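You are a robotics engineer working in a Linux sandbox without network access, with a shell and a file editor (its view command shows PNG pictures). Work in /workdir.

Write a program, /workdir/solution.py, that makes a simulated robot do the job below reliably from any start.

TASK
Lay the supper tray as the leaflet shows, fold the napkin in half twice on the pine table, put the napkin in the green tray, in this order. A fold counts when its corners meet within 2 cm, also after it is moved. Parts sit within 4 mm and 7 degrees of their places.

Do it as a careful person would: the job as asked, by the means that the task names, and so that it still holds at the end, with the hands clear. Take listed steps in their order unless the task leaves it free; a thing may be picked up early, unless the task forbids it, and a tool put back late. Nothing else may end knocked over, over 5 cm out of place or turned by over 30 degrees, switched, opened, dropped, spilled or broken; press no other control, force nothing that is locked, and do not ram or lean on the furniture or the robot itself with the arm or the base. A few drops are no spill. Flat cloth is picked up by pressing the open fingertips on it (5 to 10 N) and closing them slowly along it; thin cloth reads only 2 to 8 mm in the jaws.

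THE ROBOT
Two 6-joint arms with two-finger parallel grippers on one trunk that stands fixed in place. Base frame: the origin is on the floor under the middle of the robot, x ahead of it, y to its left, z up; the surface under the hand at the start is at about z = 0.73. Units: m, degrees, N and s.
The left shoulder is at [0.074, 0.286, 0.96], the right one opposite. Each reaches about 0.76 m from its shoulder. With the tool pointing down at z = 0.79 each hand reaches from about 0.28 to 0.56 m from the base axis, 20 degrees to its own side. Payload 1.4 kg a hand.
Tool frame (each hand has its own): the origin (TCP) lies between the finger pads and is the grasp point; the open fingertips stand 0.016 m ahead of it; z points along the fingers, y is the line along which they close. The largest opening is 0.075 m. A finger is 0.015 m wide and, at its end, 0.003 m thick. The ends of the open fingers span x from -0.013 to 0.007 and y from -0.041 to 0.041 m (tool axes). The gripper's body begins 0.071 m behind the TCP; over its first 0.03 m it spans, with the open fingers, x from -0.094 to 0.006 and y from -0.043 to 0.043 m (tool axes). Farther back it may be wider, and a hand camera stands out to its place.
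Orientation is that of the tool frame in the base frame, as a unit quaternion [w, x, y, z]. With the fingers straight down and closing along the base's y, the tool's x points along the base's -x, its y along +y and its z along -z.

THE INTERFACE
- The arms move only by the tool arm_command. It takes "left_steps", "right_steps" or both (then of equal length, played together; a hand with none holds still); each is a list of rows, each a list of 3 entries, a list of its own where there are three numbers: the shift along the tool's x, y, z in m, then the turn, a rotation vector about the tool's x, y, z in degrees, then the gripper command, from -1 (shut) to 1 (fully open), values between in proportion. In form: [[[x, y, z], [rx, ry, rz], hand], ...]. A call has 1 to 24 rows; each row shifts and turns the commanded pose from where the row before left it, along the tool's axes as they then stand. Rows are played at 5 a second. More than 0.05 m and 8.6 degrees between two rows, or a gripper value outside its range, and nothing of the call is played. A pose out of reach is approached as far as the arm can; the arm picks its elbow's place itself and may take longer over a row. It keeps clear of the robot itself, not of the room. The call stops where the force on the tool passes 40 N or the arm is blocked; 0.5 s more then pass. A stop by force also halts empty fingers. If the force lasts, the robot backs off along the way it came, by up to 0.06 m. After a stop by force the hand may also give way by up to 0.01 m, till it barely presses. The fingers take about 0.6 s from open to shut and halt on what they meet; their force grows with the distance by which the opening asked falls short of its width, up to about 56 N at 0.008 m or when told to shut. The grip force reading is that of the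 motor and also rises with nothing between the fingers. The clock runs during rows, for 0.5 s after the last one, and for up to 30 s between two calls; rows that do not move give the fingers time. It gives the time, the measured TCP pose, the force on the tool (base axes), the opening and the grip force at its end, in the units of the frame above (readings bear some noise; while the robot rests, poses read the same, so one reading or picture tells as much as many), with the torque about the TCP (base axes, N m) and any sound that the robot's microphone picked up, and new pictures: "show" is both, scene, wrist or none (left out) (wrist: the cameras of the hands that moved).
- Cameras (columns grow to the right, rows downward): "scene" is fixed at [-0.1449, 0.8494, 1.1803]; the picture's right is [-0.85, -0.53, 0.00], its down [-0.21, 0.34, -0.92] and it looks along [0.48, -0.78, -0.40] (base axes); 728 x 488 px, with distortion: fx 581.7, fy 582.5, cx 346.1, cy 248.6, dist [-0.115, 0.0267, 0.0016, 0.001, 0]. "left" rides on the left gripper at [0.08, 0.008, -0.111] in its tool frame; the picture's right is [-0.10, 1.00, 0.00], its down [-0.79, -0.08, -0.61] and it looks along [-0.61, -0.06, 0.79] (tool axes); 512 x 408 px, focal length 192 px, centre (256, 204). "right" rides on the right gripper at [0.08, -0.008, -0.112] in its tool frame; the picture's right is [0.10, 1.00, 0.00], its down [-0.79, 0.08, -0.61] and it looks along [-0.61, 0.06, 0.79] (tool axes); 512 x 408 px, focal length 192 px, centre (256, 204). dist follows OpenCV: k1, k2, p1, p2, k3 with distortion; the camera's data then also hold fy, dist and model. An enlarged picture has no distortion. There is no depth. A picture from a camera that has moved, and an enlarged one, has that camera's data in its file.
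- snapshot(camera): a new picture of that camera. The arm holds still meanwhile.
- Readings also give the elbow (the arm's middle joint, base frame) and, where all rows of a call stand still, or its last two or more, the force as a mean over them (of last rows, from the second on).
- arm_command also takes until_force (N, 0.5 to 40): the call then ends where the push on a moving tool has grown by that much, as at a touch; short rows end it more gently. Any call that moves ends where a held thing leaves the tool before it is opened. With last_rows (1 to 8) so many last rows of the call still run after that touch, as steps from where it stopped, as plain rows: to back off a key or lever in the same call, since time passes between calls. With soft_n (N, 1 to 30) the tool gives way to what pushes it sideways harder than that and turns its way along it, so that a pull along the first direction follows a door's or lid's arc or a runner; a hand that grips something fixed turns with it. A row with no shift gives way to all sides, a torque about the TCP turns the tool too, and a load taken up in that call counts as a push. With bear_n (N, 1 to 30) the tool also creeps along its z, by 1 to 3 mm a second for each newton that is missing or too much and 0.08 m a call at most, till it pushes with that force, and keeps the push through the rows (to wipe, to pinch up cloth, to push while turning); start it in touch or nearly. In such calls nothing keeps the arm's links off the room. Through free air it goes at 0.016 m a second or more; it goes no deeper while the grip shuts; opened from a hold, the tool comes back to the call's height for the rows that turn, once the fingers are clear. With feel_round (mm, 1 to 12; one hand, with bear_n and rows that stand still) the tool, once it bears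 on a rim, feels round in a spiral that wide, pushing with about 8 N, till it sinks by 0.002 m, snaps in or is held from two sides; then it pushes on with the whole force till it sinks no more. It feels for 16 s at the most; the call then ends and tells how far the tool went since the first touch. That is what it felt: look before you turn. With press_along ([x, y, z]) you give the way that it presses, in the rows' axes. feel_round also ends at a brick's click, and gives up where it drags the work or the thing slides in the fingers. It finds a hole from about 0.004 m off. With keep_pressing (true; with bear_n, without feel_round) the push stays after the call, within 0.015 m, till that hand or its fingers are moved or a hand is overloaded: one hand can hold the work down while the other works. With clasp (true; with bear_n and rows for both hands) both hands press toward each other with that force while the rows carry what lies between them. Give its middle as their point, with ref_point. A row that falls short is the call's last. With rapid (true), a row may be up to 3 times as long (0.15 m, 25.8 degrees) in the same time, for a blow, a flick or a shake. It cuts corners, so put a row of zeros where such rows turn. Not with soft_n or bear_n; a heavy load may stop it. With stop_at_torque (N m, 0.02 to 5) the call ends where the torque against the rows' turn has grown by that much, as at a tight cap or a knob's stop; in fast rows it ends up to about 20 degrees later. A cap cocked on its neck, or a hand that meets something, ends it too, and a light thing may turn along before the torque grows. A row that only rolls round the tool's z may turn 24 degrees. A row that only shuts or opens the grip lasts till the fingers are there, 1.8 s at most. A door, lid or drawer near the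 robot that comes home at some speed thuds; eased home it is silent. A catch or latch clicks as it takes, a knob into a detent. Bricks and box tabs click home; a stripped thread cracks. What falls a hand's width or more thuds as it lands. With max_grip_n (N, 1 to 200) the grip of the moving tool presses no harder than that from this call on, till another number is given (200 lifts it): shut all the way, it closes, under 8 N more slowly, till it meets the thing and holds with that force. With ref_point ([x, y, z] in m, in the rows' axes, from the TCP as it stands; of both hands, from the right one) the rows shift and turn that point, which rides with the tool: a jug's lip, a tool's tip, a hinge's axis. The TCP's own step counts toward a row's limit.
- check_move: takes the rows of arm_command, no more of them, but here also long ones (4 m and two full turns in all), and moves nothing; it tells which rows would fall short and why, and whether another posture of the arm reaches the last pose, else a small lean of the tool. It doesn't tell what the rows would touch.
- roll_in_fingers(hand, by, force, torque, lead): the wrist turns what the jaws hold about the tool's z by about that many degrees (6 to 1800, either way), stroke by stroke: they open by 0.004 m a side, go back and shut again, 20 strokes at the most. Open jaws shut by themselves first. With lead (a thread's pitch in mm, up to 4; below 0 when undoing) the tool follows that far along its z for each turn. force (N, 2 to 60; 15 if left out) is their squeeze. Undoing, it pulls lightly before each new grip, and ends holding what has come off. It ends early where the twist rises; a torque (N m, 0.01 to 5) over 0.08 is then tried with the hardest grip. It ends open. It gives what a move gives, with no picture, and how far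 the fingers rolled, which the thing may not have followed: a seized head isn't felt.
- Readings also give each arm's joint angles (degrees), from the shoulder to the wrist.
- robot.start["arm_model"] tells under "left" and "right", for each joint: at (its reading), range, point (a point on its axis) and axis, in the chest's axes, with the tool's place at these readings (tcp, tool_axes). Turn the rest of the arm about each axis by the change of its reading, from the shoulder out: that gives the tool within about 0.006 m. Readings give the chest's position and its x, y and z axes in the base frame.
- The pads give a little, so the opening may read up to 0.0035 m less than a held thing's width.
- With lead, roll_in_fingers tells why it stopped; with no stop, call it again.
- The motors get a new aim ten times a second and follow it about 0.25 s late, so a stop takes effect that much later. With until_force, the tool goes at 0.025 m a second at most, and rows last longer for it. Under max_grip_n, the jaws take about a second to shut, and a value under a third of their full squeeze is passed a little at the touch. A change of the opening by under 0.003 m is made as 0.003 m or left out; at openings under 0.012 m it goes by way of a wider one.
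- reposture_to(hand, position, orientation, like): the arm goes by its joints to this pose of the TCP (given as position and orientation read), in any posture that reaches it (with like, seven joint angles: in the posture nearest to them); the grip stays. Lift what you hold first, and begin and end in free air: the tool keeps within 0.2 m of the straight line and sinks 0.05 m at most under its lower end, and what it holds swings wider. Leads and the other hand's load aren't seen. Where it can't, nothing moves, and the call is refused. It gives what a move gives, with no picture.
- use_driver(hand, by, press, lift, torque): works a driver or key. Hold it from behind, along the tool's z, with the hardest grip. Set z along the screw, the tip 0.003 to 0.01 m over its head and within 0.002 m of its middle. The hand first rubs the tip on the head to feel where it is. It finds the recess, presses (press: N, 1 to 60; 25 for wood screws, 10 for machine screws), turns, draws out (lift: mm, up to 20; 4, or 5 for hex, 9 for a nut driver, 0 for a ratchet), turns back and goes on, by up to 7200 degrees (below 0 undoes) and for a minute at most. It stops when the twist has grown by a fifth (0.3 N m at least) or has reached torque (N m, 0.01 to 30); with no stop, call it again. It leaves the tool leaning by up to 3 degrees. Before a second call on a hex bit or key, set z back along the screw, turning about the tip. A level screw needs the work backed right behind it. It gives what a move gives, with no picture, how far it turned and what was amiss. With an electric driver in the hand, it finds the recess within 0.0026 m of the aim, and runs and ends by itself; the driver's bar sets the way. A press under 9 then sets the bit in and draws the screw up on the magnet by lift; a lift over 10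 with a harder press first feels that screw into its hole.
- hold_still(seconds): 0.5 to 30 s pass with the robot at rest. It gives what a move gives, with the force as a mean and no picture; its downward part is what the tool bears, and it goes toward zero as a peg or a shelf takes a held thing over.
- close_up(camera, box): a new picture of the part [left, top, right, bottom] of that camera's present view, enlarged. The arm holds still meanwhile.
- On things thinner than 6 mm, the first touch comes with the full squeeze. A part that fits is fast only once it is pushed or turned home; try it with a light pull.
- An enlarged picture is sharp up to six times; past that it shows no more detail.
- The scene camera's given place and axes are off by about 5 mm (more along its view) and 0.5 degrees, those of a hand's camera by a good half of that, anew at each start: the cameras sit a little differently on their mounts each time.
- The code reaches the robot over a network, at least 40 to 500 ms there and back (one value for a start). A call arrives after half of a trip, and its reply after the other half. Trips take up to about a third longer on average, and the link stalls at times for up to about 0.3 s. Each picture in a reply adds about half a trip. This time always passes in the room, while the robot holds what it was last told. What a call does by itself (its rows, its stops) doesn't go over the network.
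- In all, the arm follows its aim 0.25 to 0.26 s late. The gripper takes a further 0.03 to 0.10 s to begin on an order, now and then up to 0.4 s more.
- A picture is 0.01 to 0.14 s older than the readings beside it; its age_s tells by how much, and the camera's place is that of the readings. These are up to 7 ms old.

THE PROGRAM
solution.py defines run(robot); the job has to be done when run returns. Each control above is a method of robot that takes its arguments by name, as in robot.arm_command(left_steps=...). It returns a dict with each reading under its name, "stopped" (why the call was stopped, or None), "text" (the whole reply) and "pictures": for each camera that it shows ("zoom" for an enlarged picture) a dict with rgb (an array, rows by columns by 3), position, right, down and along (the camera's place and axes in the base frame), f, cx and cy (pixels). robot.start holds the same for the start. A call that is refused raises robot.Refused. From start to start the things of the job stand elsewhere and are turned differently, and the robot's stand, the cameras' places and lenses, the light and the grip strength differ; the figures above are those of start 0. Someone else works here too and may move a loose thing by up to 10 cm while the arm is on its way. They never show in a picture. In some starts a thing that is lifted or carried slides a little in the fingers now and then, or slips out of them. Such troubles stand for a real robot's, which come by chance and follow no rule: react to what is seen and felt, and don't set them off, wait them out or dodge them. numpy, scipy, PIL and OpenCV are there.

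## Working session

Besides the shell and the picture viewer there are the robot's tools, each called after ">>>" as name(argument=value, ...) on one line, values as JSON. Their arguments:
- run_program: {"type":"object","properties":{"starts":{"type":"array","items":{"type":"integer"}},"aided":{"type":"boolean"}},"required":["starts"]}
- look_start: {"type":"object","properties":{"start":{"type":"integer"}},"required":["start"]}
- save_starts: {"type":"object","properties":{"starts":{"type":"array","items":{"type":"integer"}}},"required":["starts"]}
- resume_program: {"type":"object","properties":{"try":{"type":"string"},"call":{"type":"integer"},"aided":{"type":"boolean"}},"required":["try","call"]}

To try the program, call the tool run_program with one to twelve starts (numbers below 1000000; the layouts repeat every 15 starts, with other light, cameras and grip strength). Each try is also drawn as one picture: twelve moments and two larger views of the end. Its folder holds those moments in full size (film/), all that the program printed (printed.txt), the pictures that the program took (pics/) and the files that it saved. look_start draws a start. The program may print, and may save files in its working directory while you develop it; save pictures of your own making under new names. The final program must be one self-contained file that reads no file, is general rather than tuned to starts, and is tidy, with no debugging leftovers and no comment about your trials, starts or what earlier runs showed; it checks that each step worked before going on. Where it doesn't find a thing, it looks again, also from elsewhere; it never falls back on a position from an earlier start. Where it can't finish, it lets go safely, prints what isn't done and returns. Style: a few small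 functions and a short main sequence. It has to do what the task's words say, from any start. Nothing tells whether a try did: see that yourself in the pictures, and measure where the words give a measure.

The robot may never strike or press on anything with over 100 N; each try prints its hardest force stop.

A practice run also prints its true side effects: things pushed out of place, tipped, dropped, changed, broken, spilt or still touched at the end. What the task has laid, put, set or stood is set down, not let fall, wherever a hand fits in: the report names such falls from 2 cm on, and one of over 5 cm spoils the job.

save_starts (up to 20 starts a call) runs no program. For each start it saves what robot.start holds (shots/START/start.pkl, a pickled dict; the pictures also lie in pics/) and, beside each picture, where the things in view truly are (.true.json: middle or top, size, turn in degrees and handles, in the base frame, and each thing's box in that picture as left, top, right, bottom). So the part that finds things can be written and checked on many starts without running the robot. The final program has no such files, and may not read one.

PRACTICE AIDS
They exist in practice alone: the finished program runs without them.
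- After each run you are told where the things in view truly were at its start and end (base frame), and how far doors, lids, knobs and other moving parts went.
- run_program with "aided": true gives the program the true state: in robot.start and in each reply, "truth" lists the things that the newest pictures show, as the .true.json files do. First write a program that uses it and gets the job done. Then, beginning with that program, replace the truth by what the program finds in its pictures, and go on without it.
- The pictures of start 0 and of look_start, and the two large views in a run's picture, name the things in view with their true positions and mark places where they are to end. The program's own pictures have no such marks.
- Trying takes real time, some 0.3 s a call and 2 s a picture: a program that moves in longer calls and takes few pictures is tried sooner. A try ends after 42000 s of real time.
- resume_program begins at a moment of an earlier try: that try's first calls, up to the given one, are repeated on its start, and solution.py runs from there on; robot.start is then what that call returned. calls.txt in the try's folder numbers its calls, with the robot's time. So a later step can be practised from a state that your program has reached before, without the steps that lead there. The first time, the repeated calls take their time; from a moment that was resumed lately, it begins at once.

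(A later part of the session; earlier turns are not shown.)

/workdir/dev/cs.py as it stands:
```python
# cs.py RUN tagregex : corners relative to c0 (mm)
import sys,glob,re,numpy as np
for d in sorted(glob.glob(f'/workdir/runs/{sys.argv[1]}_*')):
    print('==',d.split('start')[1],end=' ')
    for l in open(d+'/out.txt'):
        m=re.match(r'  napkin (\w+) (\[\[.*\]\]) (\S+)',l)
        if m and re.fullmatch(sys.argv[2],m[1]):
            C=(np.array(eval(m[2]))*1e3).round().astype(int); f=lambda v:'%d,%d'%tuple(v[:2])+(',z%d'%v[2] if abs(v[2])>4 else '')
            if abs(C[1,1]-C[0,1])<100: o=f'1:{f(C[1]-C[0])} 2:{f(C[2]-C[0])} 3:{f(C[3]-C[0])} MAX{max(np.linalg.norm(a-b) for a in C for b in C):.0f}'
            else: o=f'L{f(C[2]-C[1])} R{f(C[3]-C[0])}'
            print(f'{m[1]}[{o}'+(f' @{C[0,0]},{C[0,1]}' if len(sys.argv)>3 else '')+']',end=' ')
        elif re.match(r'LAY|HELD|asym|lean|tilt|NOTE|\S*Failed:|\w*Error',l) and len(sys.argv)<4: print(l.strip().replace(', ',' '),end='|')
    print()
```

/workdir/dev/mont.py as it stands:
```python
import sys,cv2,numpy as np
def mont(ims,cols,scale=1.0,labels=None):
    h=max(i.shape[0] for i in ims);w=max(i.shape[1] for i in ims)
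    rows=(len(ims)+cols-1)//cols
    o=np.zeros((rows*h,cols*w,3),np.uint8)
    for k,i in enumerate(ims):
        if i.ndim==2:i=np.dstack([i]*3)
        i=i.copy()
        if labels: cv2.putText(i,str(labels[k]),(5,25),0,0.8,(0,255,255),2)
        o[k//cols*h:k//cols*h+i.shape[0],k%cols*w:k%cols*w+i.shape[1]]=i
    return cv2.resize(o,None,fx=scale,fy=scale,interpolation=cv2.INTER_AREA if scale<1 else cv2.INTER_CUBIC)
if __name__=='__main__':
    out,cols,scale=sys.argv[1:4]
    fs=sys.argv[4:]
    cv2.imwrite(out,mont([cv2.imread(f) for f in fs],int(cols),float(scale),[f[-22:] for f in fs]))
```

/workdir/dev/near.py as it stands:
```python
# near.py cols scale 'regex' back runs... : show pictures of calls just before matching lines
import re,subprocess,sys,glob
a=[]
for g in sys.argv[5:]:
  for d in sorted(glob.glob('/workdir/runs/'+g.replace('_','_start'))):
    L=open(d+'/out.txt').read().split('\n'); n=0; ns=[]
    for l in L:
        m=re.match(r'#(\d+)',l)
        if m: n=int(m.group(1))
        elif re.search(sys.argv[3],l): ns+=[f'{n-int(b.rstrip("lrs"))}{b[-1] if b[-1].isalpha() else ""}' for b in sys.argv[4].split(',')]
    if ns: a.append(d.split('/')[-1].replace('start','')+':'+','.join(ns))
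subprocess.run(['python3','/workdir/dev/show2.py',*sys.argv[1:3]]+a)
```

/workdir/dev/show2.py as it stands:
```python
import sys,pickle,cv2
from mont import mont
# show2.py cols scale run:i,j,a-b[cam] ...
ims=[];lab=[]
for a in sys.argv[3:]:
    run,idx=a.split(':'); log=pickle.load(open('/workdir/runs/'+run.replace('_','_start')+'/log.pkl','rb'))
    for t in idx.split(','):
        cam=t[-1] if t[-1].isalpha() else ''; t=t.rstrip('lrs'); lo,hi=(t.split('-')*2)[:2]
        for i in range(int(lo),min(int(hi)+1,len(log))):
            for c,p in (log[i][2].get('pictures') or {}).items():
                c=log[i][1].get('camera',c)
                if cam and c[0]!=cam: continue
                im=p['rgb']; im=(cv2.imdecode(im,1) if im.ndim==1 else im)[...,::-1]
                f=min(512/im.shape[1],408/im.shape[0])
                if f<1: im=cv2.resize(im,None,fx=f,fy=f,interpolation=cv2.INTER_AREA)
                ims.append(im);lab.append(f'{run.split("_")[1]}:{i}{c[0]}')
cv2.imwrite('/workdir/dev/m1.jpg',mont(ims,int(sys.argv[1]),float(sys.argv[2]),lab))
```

>>> run_program(starts=[30,37,38,45,52,53,60,67,68], aided=true)

```text
start 30: the program ran to its end; ended at 175 s after 116 calls; force stops 0; side effects: su napkin is still touched; picture: runs/022_start30/film.png
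truly, at the start (base frame, m): rice bowl middle [0.555, -0.229, 0.757], turned 175.0 degrees; relish dish middle [0.62, -0.396, 0.743], turned 120.0 degrees; tea cup middle [0.498, -0.352, 0.759], turned 41.0 degrees; long chopstick middle [0.271, 0.068, 0.747], turned 75.0 degrees; long chopstick middle [0.308, 0.058, 0.747], turned 75.0 degrees; napkin middle [0.53, 0.02, 0.73], its own corners [[0.693, -0.151, 0.731], [0.698, 0.172, 0.731], [0.376, 0.184, 0.731], [0.37, -0.138, 0.731]], 100% lying open; pine table top [0.598, -0.01, 0.73], turned 90.0 degrees; basket top [0.486, 0.309, 0.735], turned -77.0 degrees; chopstick stand middle [0.29, 0.063, 0.736], turned -105.0 degrees; supper tray middle [0.333, -0.285, 0.742], turned -90.0 degrees; green tray middle [0.486, 0.309, 0.745], turned -77.0 degrees
truly, at the end (base frame, m): rice bowl middle [0.356, -0.207, 0.762], turned 176.0 degrees; relish dish middle [0.62, -0.396, 0.743], turned 120.0 degrees; tea cup middle [0.498, -0.352, 0.759], turned 41.0 degrees; long chopstick middle [0.271, 0.068, 0.747], turned 75.0 degrees; long chopstick middle [0.308, 0.058, 0.747], turned 75.0 degrees; napkin middle [0.529, -0.011, 0.738], its own corners [[0.594, -0.092, 0.731], [0.594, -0.044, 0.767], [0.604, -0.029, 0.76], [0.59, -0.084, 0.731]], 25% lying open; pine table top [0.598, -0.01, 0.73], turned 90.0 degrees; basket top [0.486, 0.309, 0.735], turned -77.0 degrees; chopstick stand middle [0.29, 0.063, 0.736], turned -105.0 degrees; supper tray leaflet middle [0.827, -0.09, 0.863], turned -89.0 degrees; supper tray middle [0.333, -0.285, 0.742], turned -90.0 degrees; green tray middle [0.486, 0.309, 0.745], turned -77.0 degrees

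start 37: the program ran to its end; ended at 115 s after 77 calls; force stops 0; side effects: su basket is still touched; su napkin is still touched; picture: runs/022_start37/film.png
truly, at the start (base frame, m): rice bowl middle [0.62, -0.2, 0.757], turned -170.0 degrees; relish dish middle [0.544, -0.357, 0.743], turned 109.0 degrees; tea cup middle [0.695, -0.385, 0.759], turned 22.0 degrees; long chopstick middle [0.29, 0.008, 0.747], turned 87.0 degrees; long chopstick middle [0.328, 0.005, 0.747], turned 87.0 degrees; napkin middle [0.507, 0.036, 0.731], its own corners [[0.673, -0.132, 0.731], [0.672, 0.191, 0.731], [0.351, 0.195, 0.735], [0.35, -0.124, 0.731]], 100% lying open; pine table top [0.648, -0.01, 0.73], turned 90.0 degrees; basket top [0.482, 0.301, 0.735], turned -89.0 degrees; chopstick stand middle [0.309, 0.006, 0.736], turned -93.0 degrees; supper tray middle [0.383, -0.285, 0.742], turned -90.0 degrees; green tray middle [0.482, 0.301, 0.745], turned -89.0 degrees
truly, at the end (base frame, m): rice bowl middle [0.406, -0.206, 0.762], turned -167.0 degrees; relish dish middle [0.544, -0.357, 0.743], turned 109.0 degrees; tea cup middle [0.695, -0.385, 0.759], turned 22.0 degrees; long chopstick middle [0.29, 0.008, 0.747], turned 87.0 degrees; long chopstick middle [0.328, 0.005, 0.747], turned 87.0 degrees; napkin middle [0.558, 0.009, 0.737], its own corners [[0.634, -0.153, 0.731], [0.621, 0.092, 0.744], [0.632, 0.1, 0.749], [0.632, -0.146, 0.731]], 46% lying open; pine table top [0.648, -0.01, 0.73], turned 90.0 degrees; basket top [0.482, 0.301, 0.735], turned -89.0 degrees; green tray middle [0.482, 0.301, 0.745], turned -89.0 degrees; chopstick stand middle [0.309, 0.006, 0.736], turned -93.0 degrees; supper tray leaflet middle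 [0.9, -0.092, 0.863], turned -88.0 degrees; supper tray middle [0.383, -0.285, 0.742], turned -90.0 degrees

start 38: the program ran to its end; ended at 118 s after 77 calls; force stops 0; side effects: su napkin is still touched; picture: runs/022_start38/film.png
truly, at the start (base frame, m): rice bowl middle [0.533, -0.195, 0.757], turned -135.0 degrees; relish dish middle [0.445, -0.322, 0.743], turned 145.0 degrees; tea cup middle [0.55, -0.338, 0.759], turned -26.0 degrees; long chopstick middle [0.235, 0.055, 0.747], turned 88.0 degrees; long chopstick middle [0.273, 0.053, 0.747], turned 88.0 degrees; napkin middle [0.487, 0.024, 0.731], its own corners [[0.653, -0.145, 0.731], [0.654, 0.178, 0.731], [0.331, 0.186, 0.731], [0.33, -0.137, 0.731]], 100% lying open; pine table top [0.548, -0.01, 0.73], turned 90.0 degrees; basket top [0.354, 0.319, 0.735], turned -100.0 degrees; chopstick stand middle [0.254, 0.054, 0.736], turned -92.0 degrees; supper tray middle [0.283, -0.285, 0.742], turned -90.0 degrees; green tray middle [0.354, 0.319, 0.745], turned -100.0 degrees
truly, at the end (base frame, m): rice bowl middle [0.306, -0.207, 0.762], turned -133.0 degrees; tea cup middle [0.55, -0.338, 0.759], turned -26.0 degrees; long chopstick middle [0.235, 0.055, 0.747], turned 88.0 degrees; long chopstick middle [0.273, 0.053, 0.747], turned 88.0 degrees; napkin middle [0.457, 0.015, 0.739], its own corners [[0.531, -0.144, 0.732], [0.524, 0.084, 0.732], [0.533, 0.087, 0.732], [0.53, -0.138, 0.731]], 45% lying open; pine table top [0.548, -0.01, 0.73], turned 90.0 degrees; basket top [0.354, 0.319, 0.735], turned -101.0 degrees; chopstick stand middle [0.254, 0.054, 0.736], turned -92.0 degrees; green tray middle [0.354, 0.319, 0.745], turned -101.0 degrees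; supper tray leaflet middle [0.761, -0.09, 0.863], turned -81.0 degrees; supper tray middle [0.283, -0.285, 0.742], turned -90.0 degrees

start 45: the program ran to its end; ended at 162 s after 106 calls; force stops 0; side effects: su napkin is still touched; picture: runs/022_start45/film.png
truly, at the start (base frame, m): rice bowl middle [0.555, -0.229, 0.757], turned 175.0 degrees; relish dish middle [0.62, -0.396, 0.743], turned 120.0 degrees; tea cup middle [0.498, -0.352, 0.759], turned 41.0 degrees; long chopstick middle [0.271, 0.068, 0.747], turned 75.0 degrees; long chopstick middle [0.308, 0.058, 0.747], turned 75.0 degrees; napkin middle [0.53, 0.02, 0.73], its own corners [[0.693, -0.151, 0.731], [0.698, 0.172, 0.731], [0.376, 0.184, 0.731], [0.37, -0.138, 0.731]], 100% lying open; pine table top [0.598, -0.01, 0.73], turned 90.0 degrees; basket top [0.486, 0.309, 0.735], turned -77.0 degrees; chopstick stand middle [0.29, 0.063, 0.736], turned -105.0 degrees; supper tray middle [0.333, -0.285, 0.742], turned -90.0 degrees; green tray middle [0.486, 0.309, 0.745], turned -77.0 degrees
truly, at the end (base frame, m): rice bowl middle [0.356, -0.206, 0.762], turned 178.0 degrees; relish dish middle [0.62, -0.396, 0.743], turned 120.0 degrees; tea cup middle [0.498, -0.352, 0.759], turned 41.0 degrees; long chopstick middle [0.271, 0.068, 0.747], turned 75.0 degrees; long chopstick middle [0.308, 0.058, 0.747], turned 75.0 degrees; napkin middle [0.49, 0.021, 0.739], its own corners [[0.572, -0.134, 0.731], [0.554, 0.108, 0.732], [0.566, 0.102, 0.731], [0.572, -0.125, 0.731]], 43% lying open; pine table top [0.598, -0.01, 0.73], turned 90.0 degrees; basket top [0.486, 0.309, 0.735], turned -77.0 degrees; chopstick stand middle [0.29, 0.063, 0.736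], turned -105.0 degrees; green tray middle [0.486, 0.309, 0.745], turned -77.0 degrees; mailer leaflet middle [0.577, 0.205, 0.498], turned -90.0 degrees; supper tray leaflet middle [0.827, -0.09, 0.863], turned -89.0 degrees; supper tray middle [0.333, -0.285, 0.742], turned -90.0 degrees

start 52: the program ran to its end; ended at 123 s after 77 calls; force stops 0; side effects: su napkin is still touched; picture: runs/022_start52/film.png
truly, at the start (base frame, m): rice bowl middle [0.62, -0.2, 0.757], turned -170.0 degrees; relish dish middle [0.544, -0.357, 0.743], turned 109.0 degrees; tea cup middle [0.695, -0.385, 0.759], turned 22.0 degrees; long chopstick middle [0.29, 0.008, 0.747], turned 87.0 degrees; long chopstick middle [0.328, 0.005, 0.747], turned 87.0 degrees; napkin middle [0.507, 0.036, 0.731], its own corners [[0.673, -0.132, 0.731], [0.672, 0.191, 0.731], [0.351, 0.195, 0.735], [0.35, -0.124, 0.731]], 100% lying open; pine table top [0.648, -0.01, 0.73], turned 90.0 degrees; basket top [0.482, 0.301, 0.735], turned -89.0 degrees; chopstick stand middle [0.309, 0.006, 0.736], turned -93.0 degrees; supper tray middle [0.383, -0.285, 0.742], turned -90.0 degrees; green tray middle [0.482, 0.301, 0.745], turned -89.0 degrees
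truly, at the end (base frame, m): rice bowl middle [0.405, -0.206, 0.762], turned -166.0 degrees; relish dish middle [0.544, -0.357, 0.743], turned 109.0 degrees; tea cup middle [0.695, -0.385, 0.759], turned 22.0 degrees; long chopstick middle [0.29, 0.008, 0.747], turned 87.0 degrees; long chopstick middle [0.328, 0.005, 0.747], turned 87.0 degrees; napkin middle [0.542, 0.04, 0.742], its own corners [[0.618, -0.112, 0.732], [0.586, 0.192, 0.736], [0.622, 0.191, 0.731], [0.619, -0.121, 0.731]], 48% lying open; pine table top [0.648, -0.01, 0.73], turned 90.0 degrees; basket top [0.482, 0.301, 0.735], turned -89.0 degrees; green tray middle [0.482, 0.301, 0.745], turned -89.0 degrees; chopstick stand middle [0.309, 0.006, 0.736], turned -93.0 degrees; supper tray leaflet middle [0.9, -0.092, 0.863], turned -88.0 degrees; supper tray middle [0.383, -0.285, 0.742], turned -90.0 degrees

start 53: the program ran to its end; ended at 130 s after 89 calls; force stops 0; side effects: none; picture: runs/022_start53/film.png
truly, at the start (base frame, m): rice bowl middle [0.533, -0.195, 0.757], turned -135.0 degrees; relish dish middle [0.445, -0.322, 0.743], turned 145.0 degrees; tea cup middle [0.55, -0.338, 0.759], turned -26.0 degrees; long chopstick middle [0.235, 0.055, 0.747], turned 88.0 degrees; long chopstick middle [0.273, 0.053, 0.747], turned 88.0 degrees; napkin middle [0.487, 0.024, 0.731], its own corners [[0.653, -0.145, 0.731], [0.654, 0.178, 0.731], [0.331, 0.186, 0.731], [0.33, -0.137, 0.731]], 100% lying open; pine table top [0.548, -0.01, 0.73], turned 90.0 degrees; basket top [0.354, 0.319, 0.735], turned -100.0 degrees; chopstick stand middle [0.254, 0.054, 0.736], turned -92.0 degrees; supper tray middle [0.283, -0.285, 0.742], turned -90.0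 degrees; green tray middle [0.354, 0.319, 0.745], turned -100.0 degrees
truly, at the end (base frame, m): rice bowl middle [0.306, -0.207, 0.762], turned -132.0 degrees; relish dish middle [0.445, -0.322, 0.743], turned 145.0 degrees; tea cup middle [0.55, -0.338, 0.759], turned -26.0 degrees; long chopstick middle [0.235, 0.055, 0.747], turned 88.0 degrees; long chopstick middle [0.273, 0.053, 0.747], turned 88.0 degrees; napkin middle [0.435, 0.005, 0.736], its own corners [[0.517, -0.07, 0.732], [0.483, -0.088, 0.731], [0.498, -0.084, 0.731], [0.516, -0.062, 0.731]], 27% lying open; pine table top [0.548, -0.01, 0.73], turned 90.0 degrees; basket top [0.354, 0.319, 0.735], turned -101.0 degrees; chopstick stand middle [0.254, 0.054, 0.736], turned -92.0 degrees; supper tray middle [0.283, -0.285, 0.742], turned -90.0 degrees; green tray middle [0.354, 0.319, 0.745], turned -101.0 degrees

start 60: the program ran to its end; ended at 169 s after 101 calls; force stops 0; side effects: none; picture: runs/022_start60/film.png
truly, at the start (base frame, m): rice bowl middle [0.555, -0.229, 0.757], turned 175.0 degrees; relish dish middle [0.62, -0.396, 0.743], turned 120.0 degrees; tea cup middle [0.498, -0.352, 0.759], turned 41.0 degrees; long chopstick middle [0.271, 0.068, 0.747], turned 75.0 degrees; long chopstick middle [0.308, 0.058, 0.747], turned 75.0 degrees; napkin middle [0.53, 0.02, 0.73], its own corners [[0.693, -0.151, 0.731], [0.698, 0.172, 0.731], [0.376, 0.184, 0.731], [0.37, -0.138, 0.731]], 100% lying open; pine table top [0.598, -0.01, 0.73], turned 90.0 degrees; basket top [0.486, 0.309, 0.735], turned -77.0 degrees; supper tray middle [0.333, -0.285, 0.742], turned -90.0 degrees; chopstick stand middle [0.29, 0.063, 0.736], turned -105.0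 degrees; green tray middle [0.486, 0.309, 0.745], turned -77.0 degrees
truly, at the end (base frame, m): rice bowl middle [0.354, -0.206, 0.762], turned 178.0 degrees; relish dish middle [0.62, -0.396, 0.743], turned 120.0 degrees; tea cup middle [0.498, -0.352, 0.759], turned 41.0 degrees; long chopstick middle [0.271, 0.068, 0.747], turned 75.0 degrees; long chopstick middle [0.308, 0.058, 0.747], turned 75.0 degrees; napkin middle [0.526, -0.02, 0.735], its own corners [[0.612, -0.084, 0.731], [0.561, -0.132, 0.735], [0.594, -0.062, 0.733], [0.604, -0.077, 0.731]], 29% lying open; pine table top [0.598, -0.01, 0.73], turned 90.0 degrees; basket top [0.486, 0.309, 0.735], turned -77.0 degrees; supper tray middle [0.333, -0.285, 0.742], turned -90.0 degrees; chopstick stand middle [0.29, 0.063, 0.736], turned -105.0 degrees; green tray middle [0.486, 0.309, 0.745], turned -77.0 degrees; supper tray leaflet middle [0.827, -0.09, 0.863], turned -89.0 degrees

start 67: the program ran to its end; ended at 110 s after 75 calls; force stops 0; side effects: su napkin is still touched; picture: runs/022_start67/film.png
truly, at the start (base frame, m): rice bowl middle [0.62, -0.2, 0.757], turned -170.0 degrees; relish dish middle [0.544, -0.357, 0.743], turned 109.0 degrees; tea cup middle [0.695, -0.385, 0.759], turned 22.0 degrees; long chopstick middle [0.29, 0.008, 0.747], turned 87.0 degrees; long chopstick middle [0.328, 0.005, 0.747], turned 87.0 degrees; napkin middle [0.507, 0.036, 0.731], its own corners [[0.673, -0.132, 0.731], [0.672, 0.191, 0.731], [0.351, 0.195, 0.735], [0.35, -0.124, 0.731]], 100% lying open; pine table top [0.648, -0.01, 0.73], turned 90.0 degrees; basket top [0.482, 0.301, 0.735], turned -89.0 degrees; chopstick stand middle [0.309, 0.006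, 0.736], turned -93.0 degrees; supper tray middle [0.383, -0.285, 0.742], turned -90.0 degrees; green tray middle [0.482, 0.301, 0.745], turned -89.0 degrees
truly, at the end (base frame, m): rice bowl middle [0.405, -0.206, 0.762], turned -168.0 degrees; relish dish middle [0.544, -0.357, 0.743], turned 109.0 degrees; tea cup middle [0.695, -0.385, 0.759], turned 22.0 degrees; long chopstick middle [0.29, 0.008, 0.747], turned 87.0 degrees; long chopstick middle [0.328, 0.005, 0.747], turned 87.0 degrees; napkin middle [0.546, 0.031, 0.736], its own corners [[0.625, -0.129, 0.732], [0.596, 0.171, 0.743], [0.606, 0.17, 0.753], [0.623, -0.122, 0.731]], 47% lying open; pine table top [0.648, -0.01, 0.73], turned 90.0 degrees; basket top [0.482, 0.301, 0.735], turned -89.0 degrees; green tray middle [0.482, 0.301, 0.745], turned -89.0 degrees; chopstick stand middle [0.309, 0.006, 0.736], turned -93.0 degrees; supper tray leaflet middle [0.9, -0.092, 0.863], turned -88.0 degrees; supper tray middle [0.383, -0.285, 0.742], turned -90.0 degrees

start 68: the program ran to its end; ended at 203 s after 137 calls; force stops 0; side effects: su napkin is still touched; picture: runs/022_start68/film.png
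truly, at the start (base frame, m): rice bowl middle [0.533, -0.195, 0.757], turned -135.0 degrees; relish dish middle [0.445, -0.322, 0.743], turned 145.0 degrees; tea cup middle [0.55, -0.338, 0.759], turned -26.0 degrees; long chopstick middle [0.235, 0.055, 0.747], turned 88.0 degrees; long chopstick middle [0.273, 0.053, 0.747], turned 88.0 degrees; napkin middle [0.487, 0.024, 0.731], its own corners [[0.653, -0.145, 0.731], [0.654, 0.178, 0.731], [0.331, 0.186, 0.731], [0.33, -0.137, 0.731]], 100% lying open; pine table top [0.548, -0.01, 0.73], turned 90.0 degrees; basket top [0.354, 0.319, 0.735], turned -100.0 degrees; chopstick stand middle [0.254, 0.054, 0.736], turned -92.0 degrees; supper tray middle [0.283, -0.285, 0.742], turned -90.0 degrees; green tray middle [0.354, 0.319, 0.745], turned -100.0 degrees; supper tray leaflet middle [0.761, -0.09, 0.863], turned -81.0 degrees
truly, at the end (base frame, m): rice bowl middle [0.305, -0.206, 0.762], turned -139.0 degrees; relish dish middle [0.445, -0.322, 0.743], turned 145.0 degrees; tea cup middle [0.55, -0.338, 0.759], turned -26.0 degrees; long chopstick middle [0.235, 0.055, 0.747], turned 88.0 degrees; long chopstick middle [0.273, 0.053, 0.747], turned 88.0 degrees; napkin middle [0.458, 0.011, 0.743], its own corners [[0.546, -0.142, 0.732], [0.489, 0.06, 0.742], [0.502, 0.074, 0.738], [0.544, -0.135, 0.731]], 44% lying open; pine table top [0.548, -0.01, 0.73], turned 90.0 degrees; basket top [0.354, 0.319, 0.735], turned -100.0 degrees; chopstick stand middle [0.254, 0.054, 0.736], turned -92.0 degrees; green tray middle [0.354, 0.319, 0.745], turned -100.0 degrees; supper tray leaflet middle [0.761, -0.09, 0.863], turned -81.0 degrees; supper tray middle [0.283, -0.285, 0.742], turned -90.0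 degrees
```

```bash
cd /workdir/dev; python3 cs.py 022 'pinched|FOLD1|M|up|far|down|FOLD2' | cut -c1-420; python3 near.py 6 0.6 'napkin (M|up|far|half|down|open|FOLD2) ' 0 '022_30' '022_53' '022_60' '022_37' '022_45' '022_38'
```

```text
== 30 LAY S 25 0.06 0.065 0.13 0.022|HELD [1.8 1.8] [6.7 6.6]|pinched[L-289,15 R-284,16] FOLD1[L-2,8 R-3,8] HELD [1.8] [5.7]|M[L5,4 R-3,7] up[L5,3 R-3,8] HELD 2.1|far[L15,6 R-3,8] down[1:-6,57,z51 2:8,63,z56 3:-4,8 MAX85] <run_path>.Failed: a pose is out of reach|
== 37 LAY S 30 0.075 0.07 0.135 0.022|HELD [1.9 1.9] [7.4 5.2]|pinched[L-288,5 R-282,8] FOLD1[L-2,8 R0,9] HELD [1.9] [5.8]|M[L3,6,z-6 R-1,8] up[L7,5 R-2,7] <run_path>.Failed: a pose is out of reach|
== 38 LAY S 10 0.06 0.06 0.13 0.022|HELD [1.7 1.8] [6.4 7.8]|pinched[L-260,11 R-283,10] FOLD1[L-2,16 R2,19] HELD [2.0] [3.8]|M[L4,8 R0,6] up[L6,9 R0,6] HELD 0.0|<run_path>.Failed: empty|
== 45 LAY F 15 0.06 0.06 0.13 0.022|HELD [1.9 1.9] [7.5 6.4]|pinched[L-288,14 R-283,14] FOLD1[L2,8 R1,8] HELD 2.1|M[L2,8 R1,9] up[L5,7 R0,8] HELD 0.0|<run_path>.Failed: empty|
== 52 LAY F 30 0.075 0.07 0.125 0.025|HELD [1.8 1.8] [11.1 10.5]|pinched[L-282,-3 R-282,-1] FOLD1[L37,-11 R-1,-9] HELD 2.1|M[L36,-11 R-1,-9] up[L37,-1 R1,-9] <run_path>.Failed: a pose is out of reach|
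== 53 LAY F 0 0.05 0.055 0.135 0.02|HELD [1.8 1.7] [7.4 9.6]|pinched[L-290,11 R-283,11] FOLD1[L-2,8 R0,8] HELD 1.7|M[L-1,8 R-1,8] up[L7,5 R0,8] HELD 2.0|far[L19,-3 R0,8] down[1:-26,51,z38 2:-8,49,z36 3:-1,8 MAX69] FOLD2[1:-34,-18 2:-19,-14 3:-1,8 MAX42] 
== 60 LAY S 20 0.045 0.055 0.125 0.025|HELD [1.8 1.8] [3.8 8.4]|pinched[L-290,10 R-281,12] FOLD1[L-2,6 R-5,9] HELD [1.8] [4.0]|M[L17,3 R-5,8] up[L40,10 R-5,8] HELD 2.1|far[L43,-24,z-12 R-7,5] down[1:-58,76,z17 2:-11,47 3:-7,7 MAX97] FOLD2[1:-51,-48 2:-18,22 3:-8,7 MAX77] 
== 67 LAY F 15 0.06 0.06 0.14 0.022|HELD [1.7 1.7] [6.4 6.1]|pinched[L-287,4,z7 R-284,9] FOLD1[L-1,6 R-2,9] HELD 2.0|M[L-1,6 R-2,8] up[L3,5 R-2,7] <run_path>.Failed: a pose is out of reach|
== 68 LAY S 35 0.075 0.075 0.14 0.02|HELD [1.9 1.9] [5.1 7.5]|pinched[L-289,11 R-285,12] FOLD1[L-4,9 R0,9] HELD [2.4] [3.9]|M[L-2,6 R-1,8] up[L10,2 R-2,7] HELD 0.0|<run_path>.Failed: empty|
```

View /workdir/dev/m1.jpg

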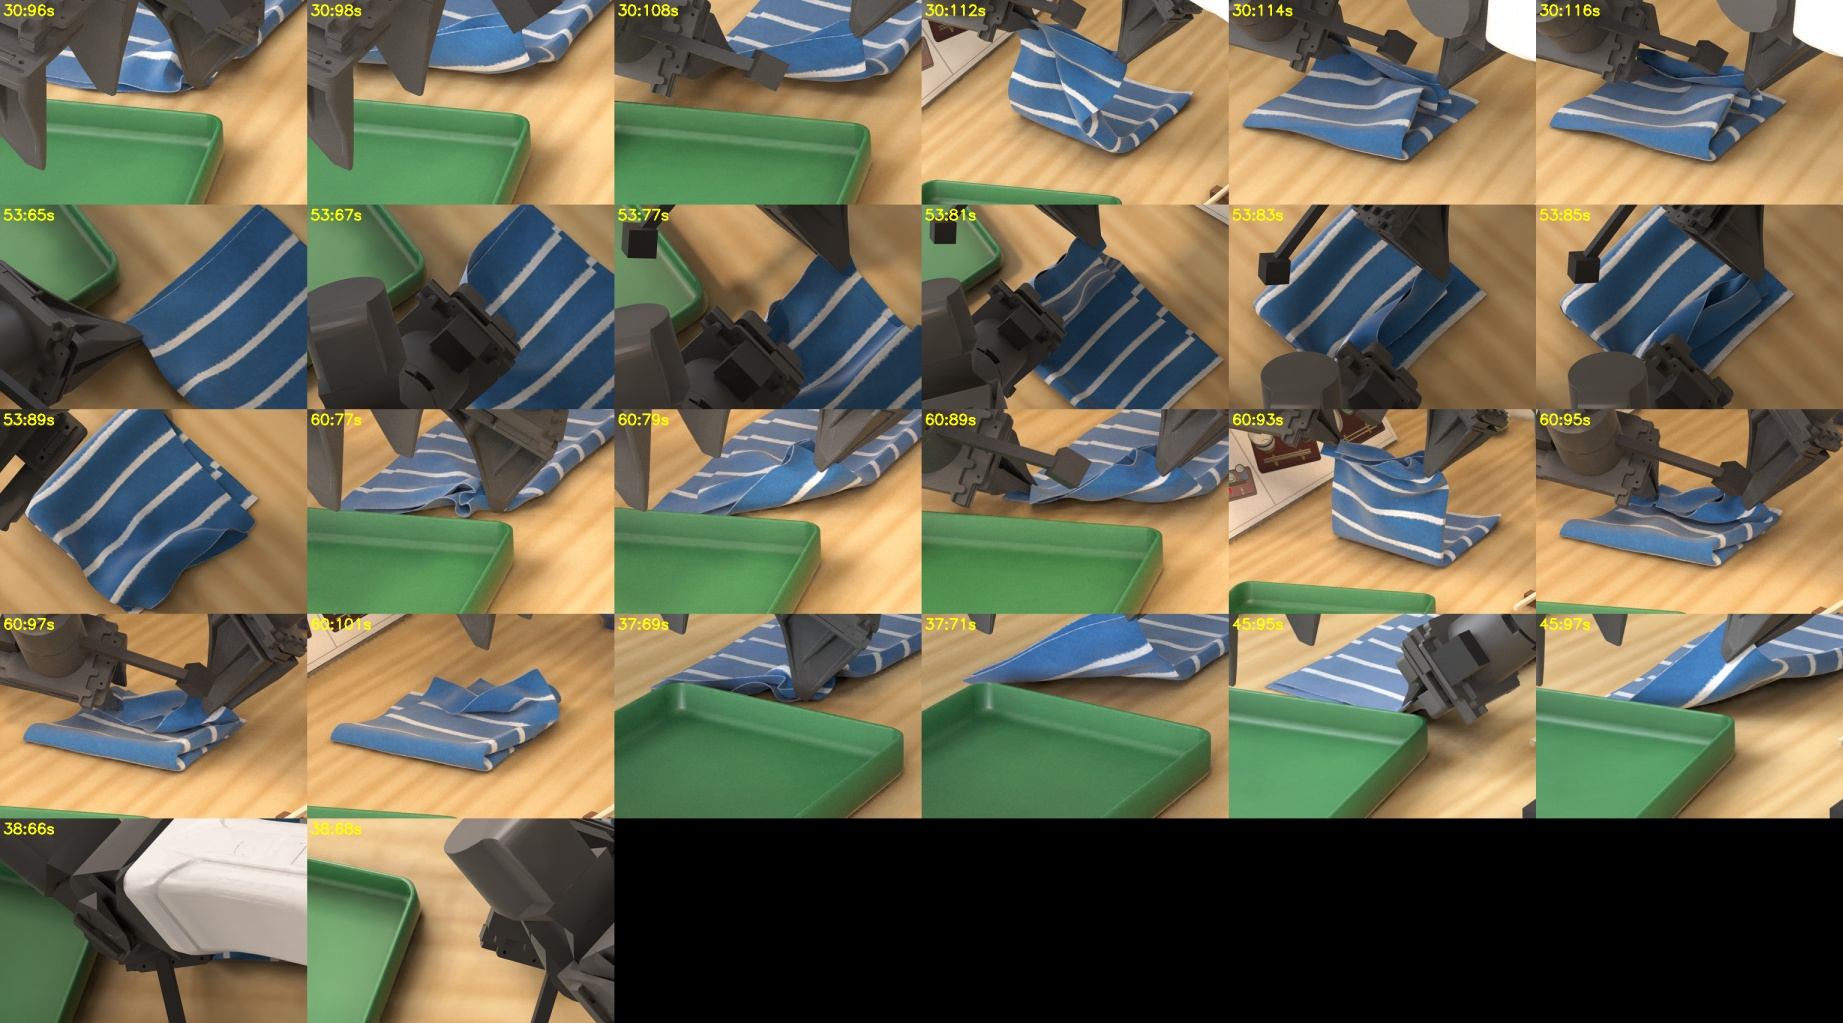

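```bash
cd /workdir/dev; sed -n '/napkin FOLD1/,$p' ../runs/022_start53/out.txt | grep -v -E '^   (fit|steer)|close_up' | sed 's/  */ /g' | cut -c1-175; python3 show2.py 5 0.7 022_53:62,64,71,73,75 022_45:92,94,100,102,104 022_53:80,82,88l
```

```text
 napkin FOLD1 [[0.544, -0.159, 0.732], [0.55, 0.164, 0.732], [0.548, 0.172, 0.731], [0.544, -0.151, 0.731]] 0.745 0.54 d [8, 8, 323, 323, 331, 315]
#57 t=86.4 {'show': 'wrist'} l12 [0.361 0.372 0.878] F[-1.1, -1.7, -0.2] o=75.0 g=0 r12 [ 0.341 -0.04 0.854] F[0.5, 0.4, -0.7] o=74.7 g=0
#58 t=89.0 {'show': 'wrist'} r9 [0.39 0.143 0.805] F[-1.4, -4.8, 0.7] o=34.8 g=0
#59 t=89.9 r1 [0.389 0.144 0.777] F[-0.1, 0.2, -0.5] o=34.8 g=0
#60 t=91.5 r5 [0.388 0.143 0.76 ] F[-1.8, -3.5, 5.4] o=34.5 g=0
touch [0.2 0.8 9.8][-0.3 0.3 0.1]
#62 t=93.1 r4 [0.407 0.148 0.76 ] F[-4.1, -3.9, 6.4] o=34.6 g=0
slid [-10.9 6.2 10.3][-0.6 0.6 1.3]
#64 t=95.1 r6 [0.408 0.148 0.749] F[-1.2, -0.8, 3.8] o=1.7 g=51
HELD 1.7
 napkin M [[0.544, -0.159, 0.732], [0.554, 0.161, 0.732], [0.553, 0.169, 0.731], [0.543, -0.151, 0.731]] 0.745 0.53 d [8, 8, 320, 320, 328, 312]
#66 t=99.4 r17 [0.403 0.13 0.769] F[1.4, 2.3, -0.9] o=1.8 g=51
 napkin up [[0.525, -0.135, 0.732], [0.528, 0.189, 0.733], [0.535, 0.194, 0.731], [0.525, -0.127, 0.731]] 0.777 0.51 d [8, 9, 324, 321, 329, 316]
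#68 t=101.9 {'show': 'wrist'} l8 [0.445 0.178 0.816] F[0.8, 0.7, -0.2] o=35.0 g=0
#69 t=103.0 l2 [0.44 0.176 0.786] F[-1.0, -0.4, 1.3] o=35.0 g=0
#70 t=104.6 l5 [0.45 0.175 0.768] F[-0.2, -0.2, 5.0] o=34.7 g=0
touch [9.9 1.3 8.6][-0.3 -2.3 0.3]
#72 t=106.6 l6 [0.449 0.137 0.762] F[1.1, 0.1, 2.2] o=34.8 g=0
slid [8.9 3.6 2.2][ 0.6 -2.3 0.3]
#74 t=109.6 l11 [0.515 0.145 0.76 ] F[-2.9, 0.2, 0.5] o=35.0 g=0
slid [-6.2 -0.5 -0.5][-0.3 1.1 -0.2]
#76 t=111.7 l6 [0.525 0.156 0.752] F[2.8, 0.8, 0.9] o=2.0 g=51
HELD 2.0
 napkin far [[0.523, -0.131, 0.732], [0.521, 0.161, 0.753], [0.54, 0.158, 0.75], [0.523, -0.123, 0.731]] 0.777 0.46 d [8, 19, 293, 282, 290, 285]
#78 t=114.8 l12 [0.52 0.19 0.852] F[-0.1, -0.4, -0.4] o=2.0 g=51 r12 [0.406 0.166 0.838] F[0.0, -0.4, -1.2] o=1.8 g=51
 napkin towed [[0.511, -0.08, 0.732], [0.516, 0.192, 0.852], [0.535, 0.19, 0.849], [0.512, -0.072, 0.731]] 0.852 0.43 d [8, 19, 297, 288, 295, 290]
#80 t=117.8 {'show': 'wrist'} l10 [0.483 0.093 0.884] F[-2.0, -1.0, 0.2] o=2.0 g=50 r10 [0.369 0.072 0.871] F[1.1, 1.4, -0.3] o=1.8 g=51
 napkin half [[0.516, -0.07, 0.731], [0.481, 0.1, 0.882], [0.499, 0.098, 0.88], [0.516, -0.062, 0.731]] 0.885 0.29 d [8, 18, 230, 219, 225, 224]
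#82 t=121.9 {'show': 'wrist'} l16 [ 0.491 -0.03 0.774] F[1.3, 0.1, 0.4] o=2.0 g=50 r16 [ 0.372 -0.044 0.754] F[-0.5, 0.1, 1.7] o=1.8 g=52
 napkin down [[0.517, -0.07, 0.731], [0.491, -0.019, 0.769], [0.509, -0.021, 0.767], [0.516, -0.062, 0.731]] 0.772 0.25 d [8, 18, 69, 55, 61, 63]
#84 t=123.5 l1 [ 0.494 -0.03 0.776] F[0.4, -0.3, -0.1] o=22.0 g=0 r1 [ 0.37 -0.044 0.754] F[-1.1, 0.2, 0.0] o=21.8 g=0
 napkin open [[0.517, -0.07, 0.731], [0.492, -0.038, 0.766], [0.513, -0.035, 0.754], [0.516, -0.062, 0.731]] 0.767 0.25 d [8, 24, 54, 36, 42, 49]
#86 t=125.9 l8 [ 0.497 -0.074 0.779] F[-1.2, 0.9, 0.4] o=22.0 g=0 r8 [ 0.367 -0.101 0.756] F[0.0, 0.2, -1.2] o=21.8 g=0
#87 t=127.5 l4 [ 0.498 -0.053 0.834] F[3.9, -1.8, -0.3] o=22.0 g=0 r4 [ 0.366 -0.101 0.835] F[0.0, 0.1, -0.5] o=21.8 g=0
#88 t=129.8 {'show': 'wrist'} l8 [0.337 0.068 0.878] F[1.2, -0.4, -0.4] o=75.0 g=0 r8 [ 0.298 -0.292 0.931] F[0.1, 0.2, 0.7] o=74.7 g=0
 napkin FOLD2 [[0.517, -0.07, 0.732], [0.483, -0.088, 0.731], [0.498, -0.084, 0.731], [0.516, -0.062, 0.731]] 0.762 0.27 d [8, 16, 38, 28, 24, 42]
wall 946.4871363639832 cpu 12.341913837
```

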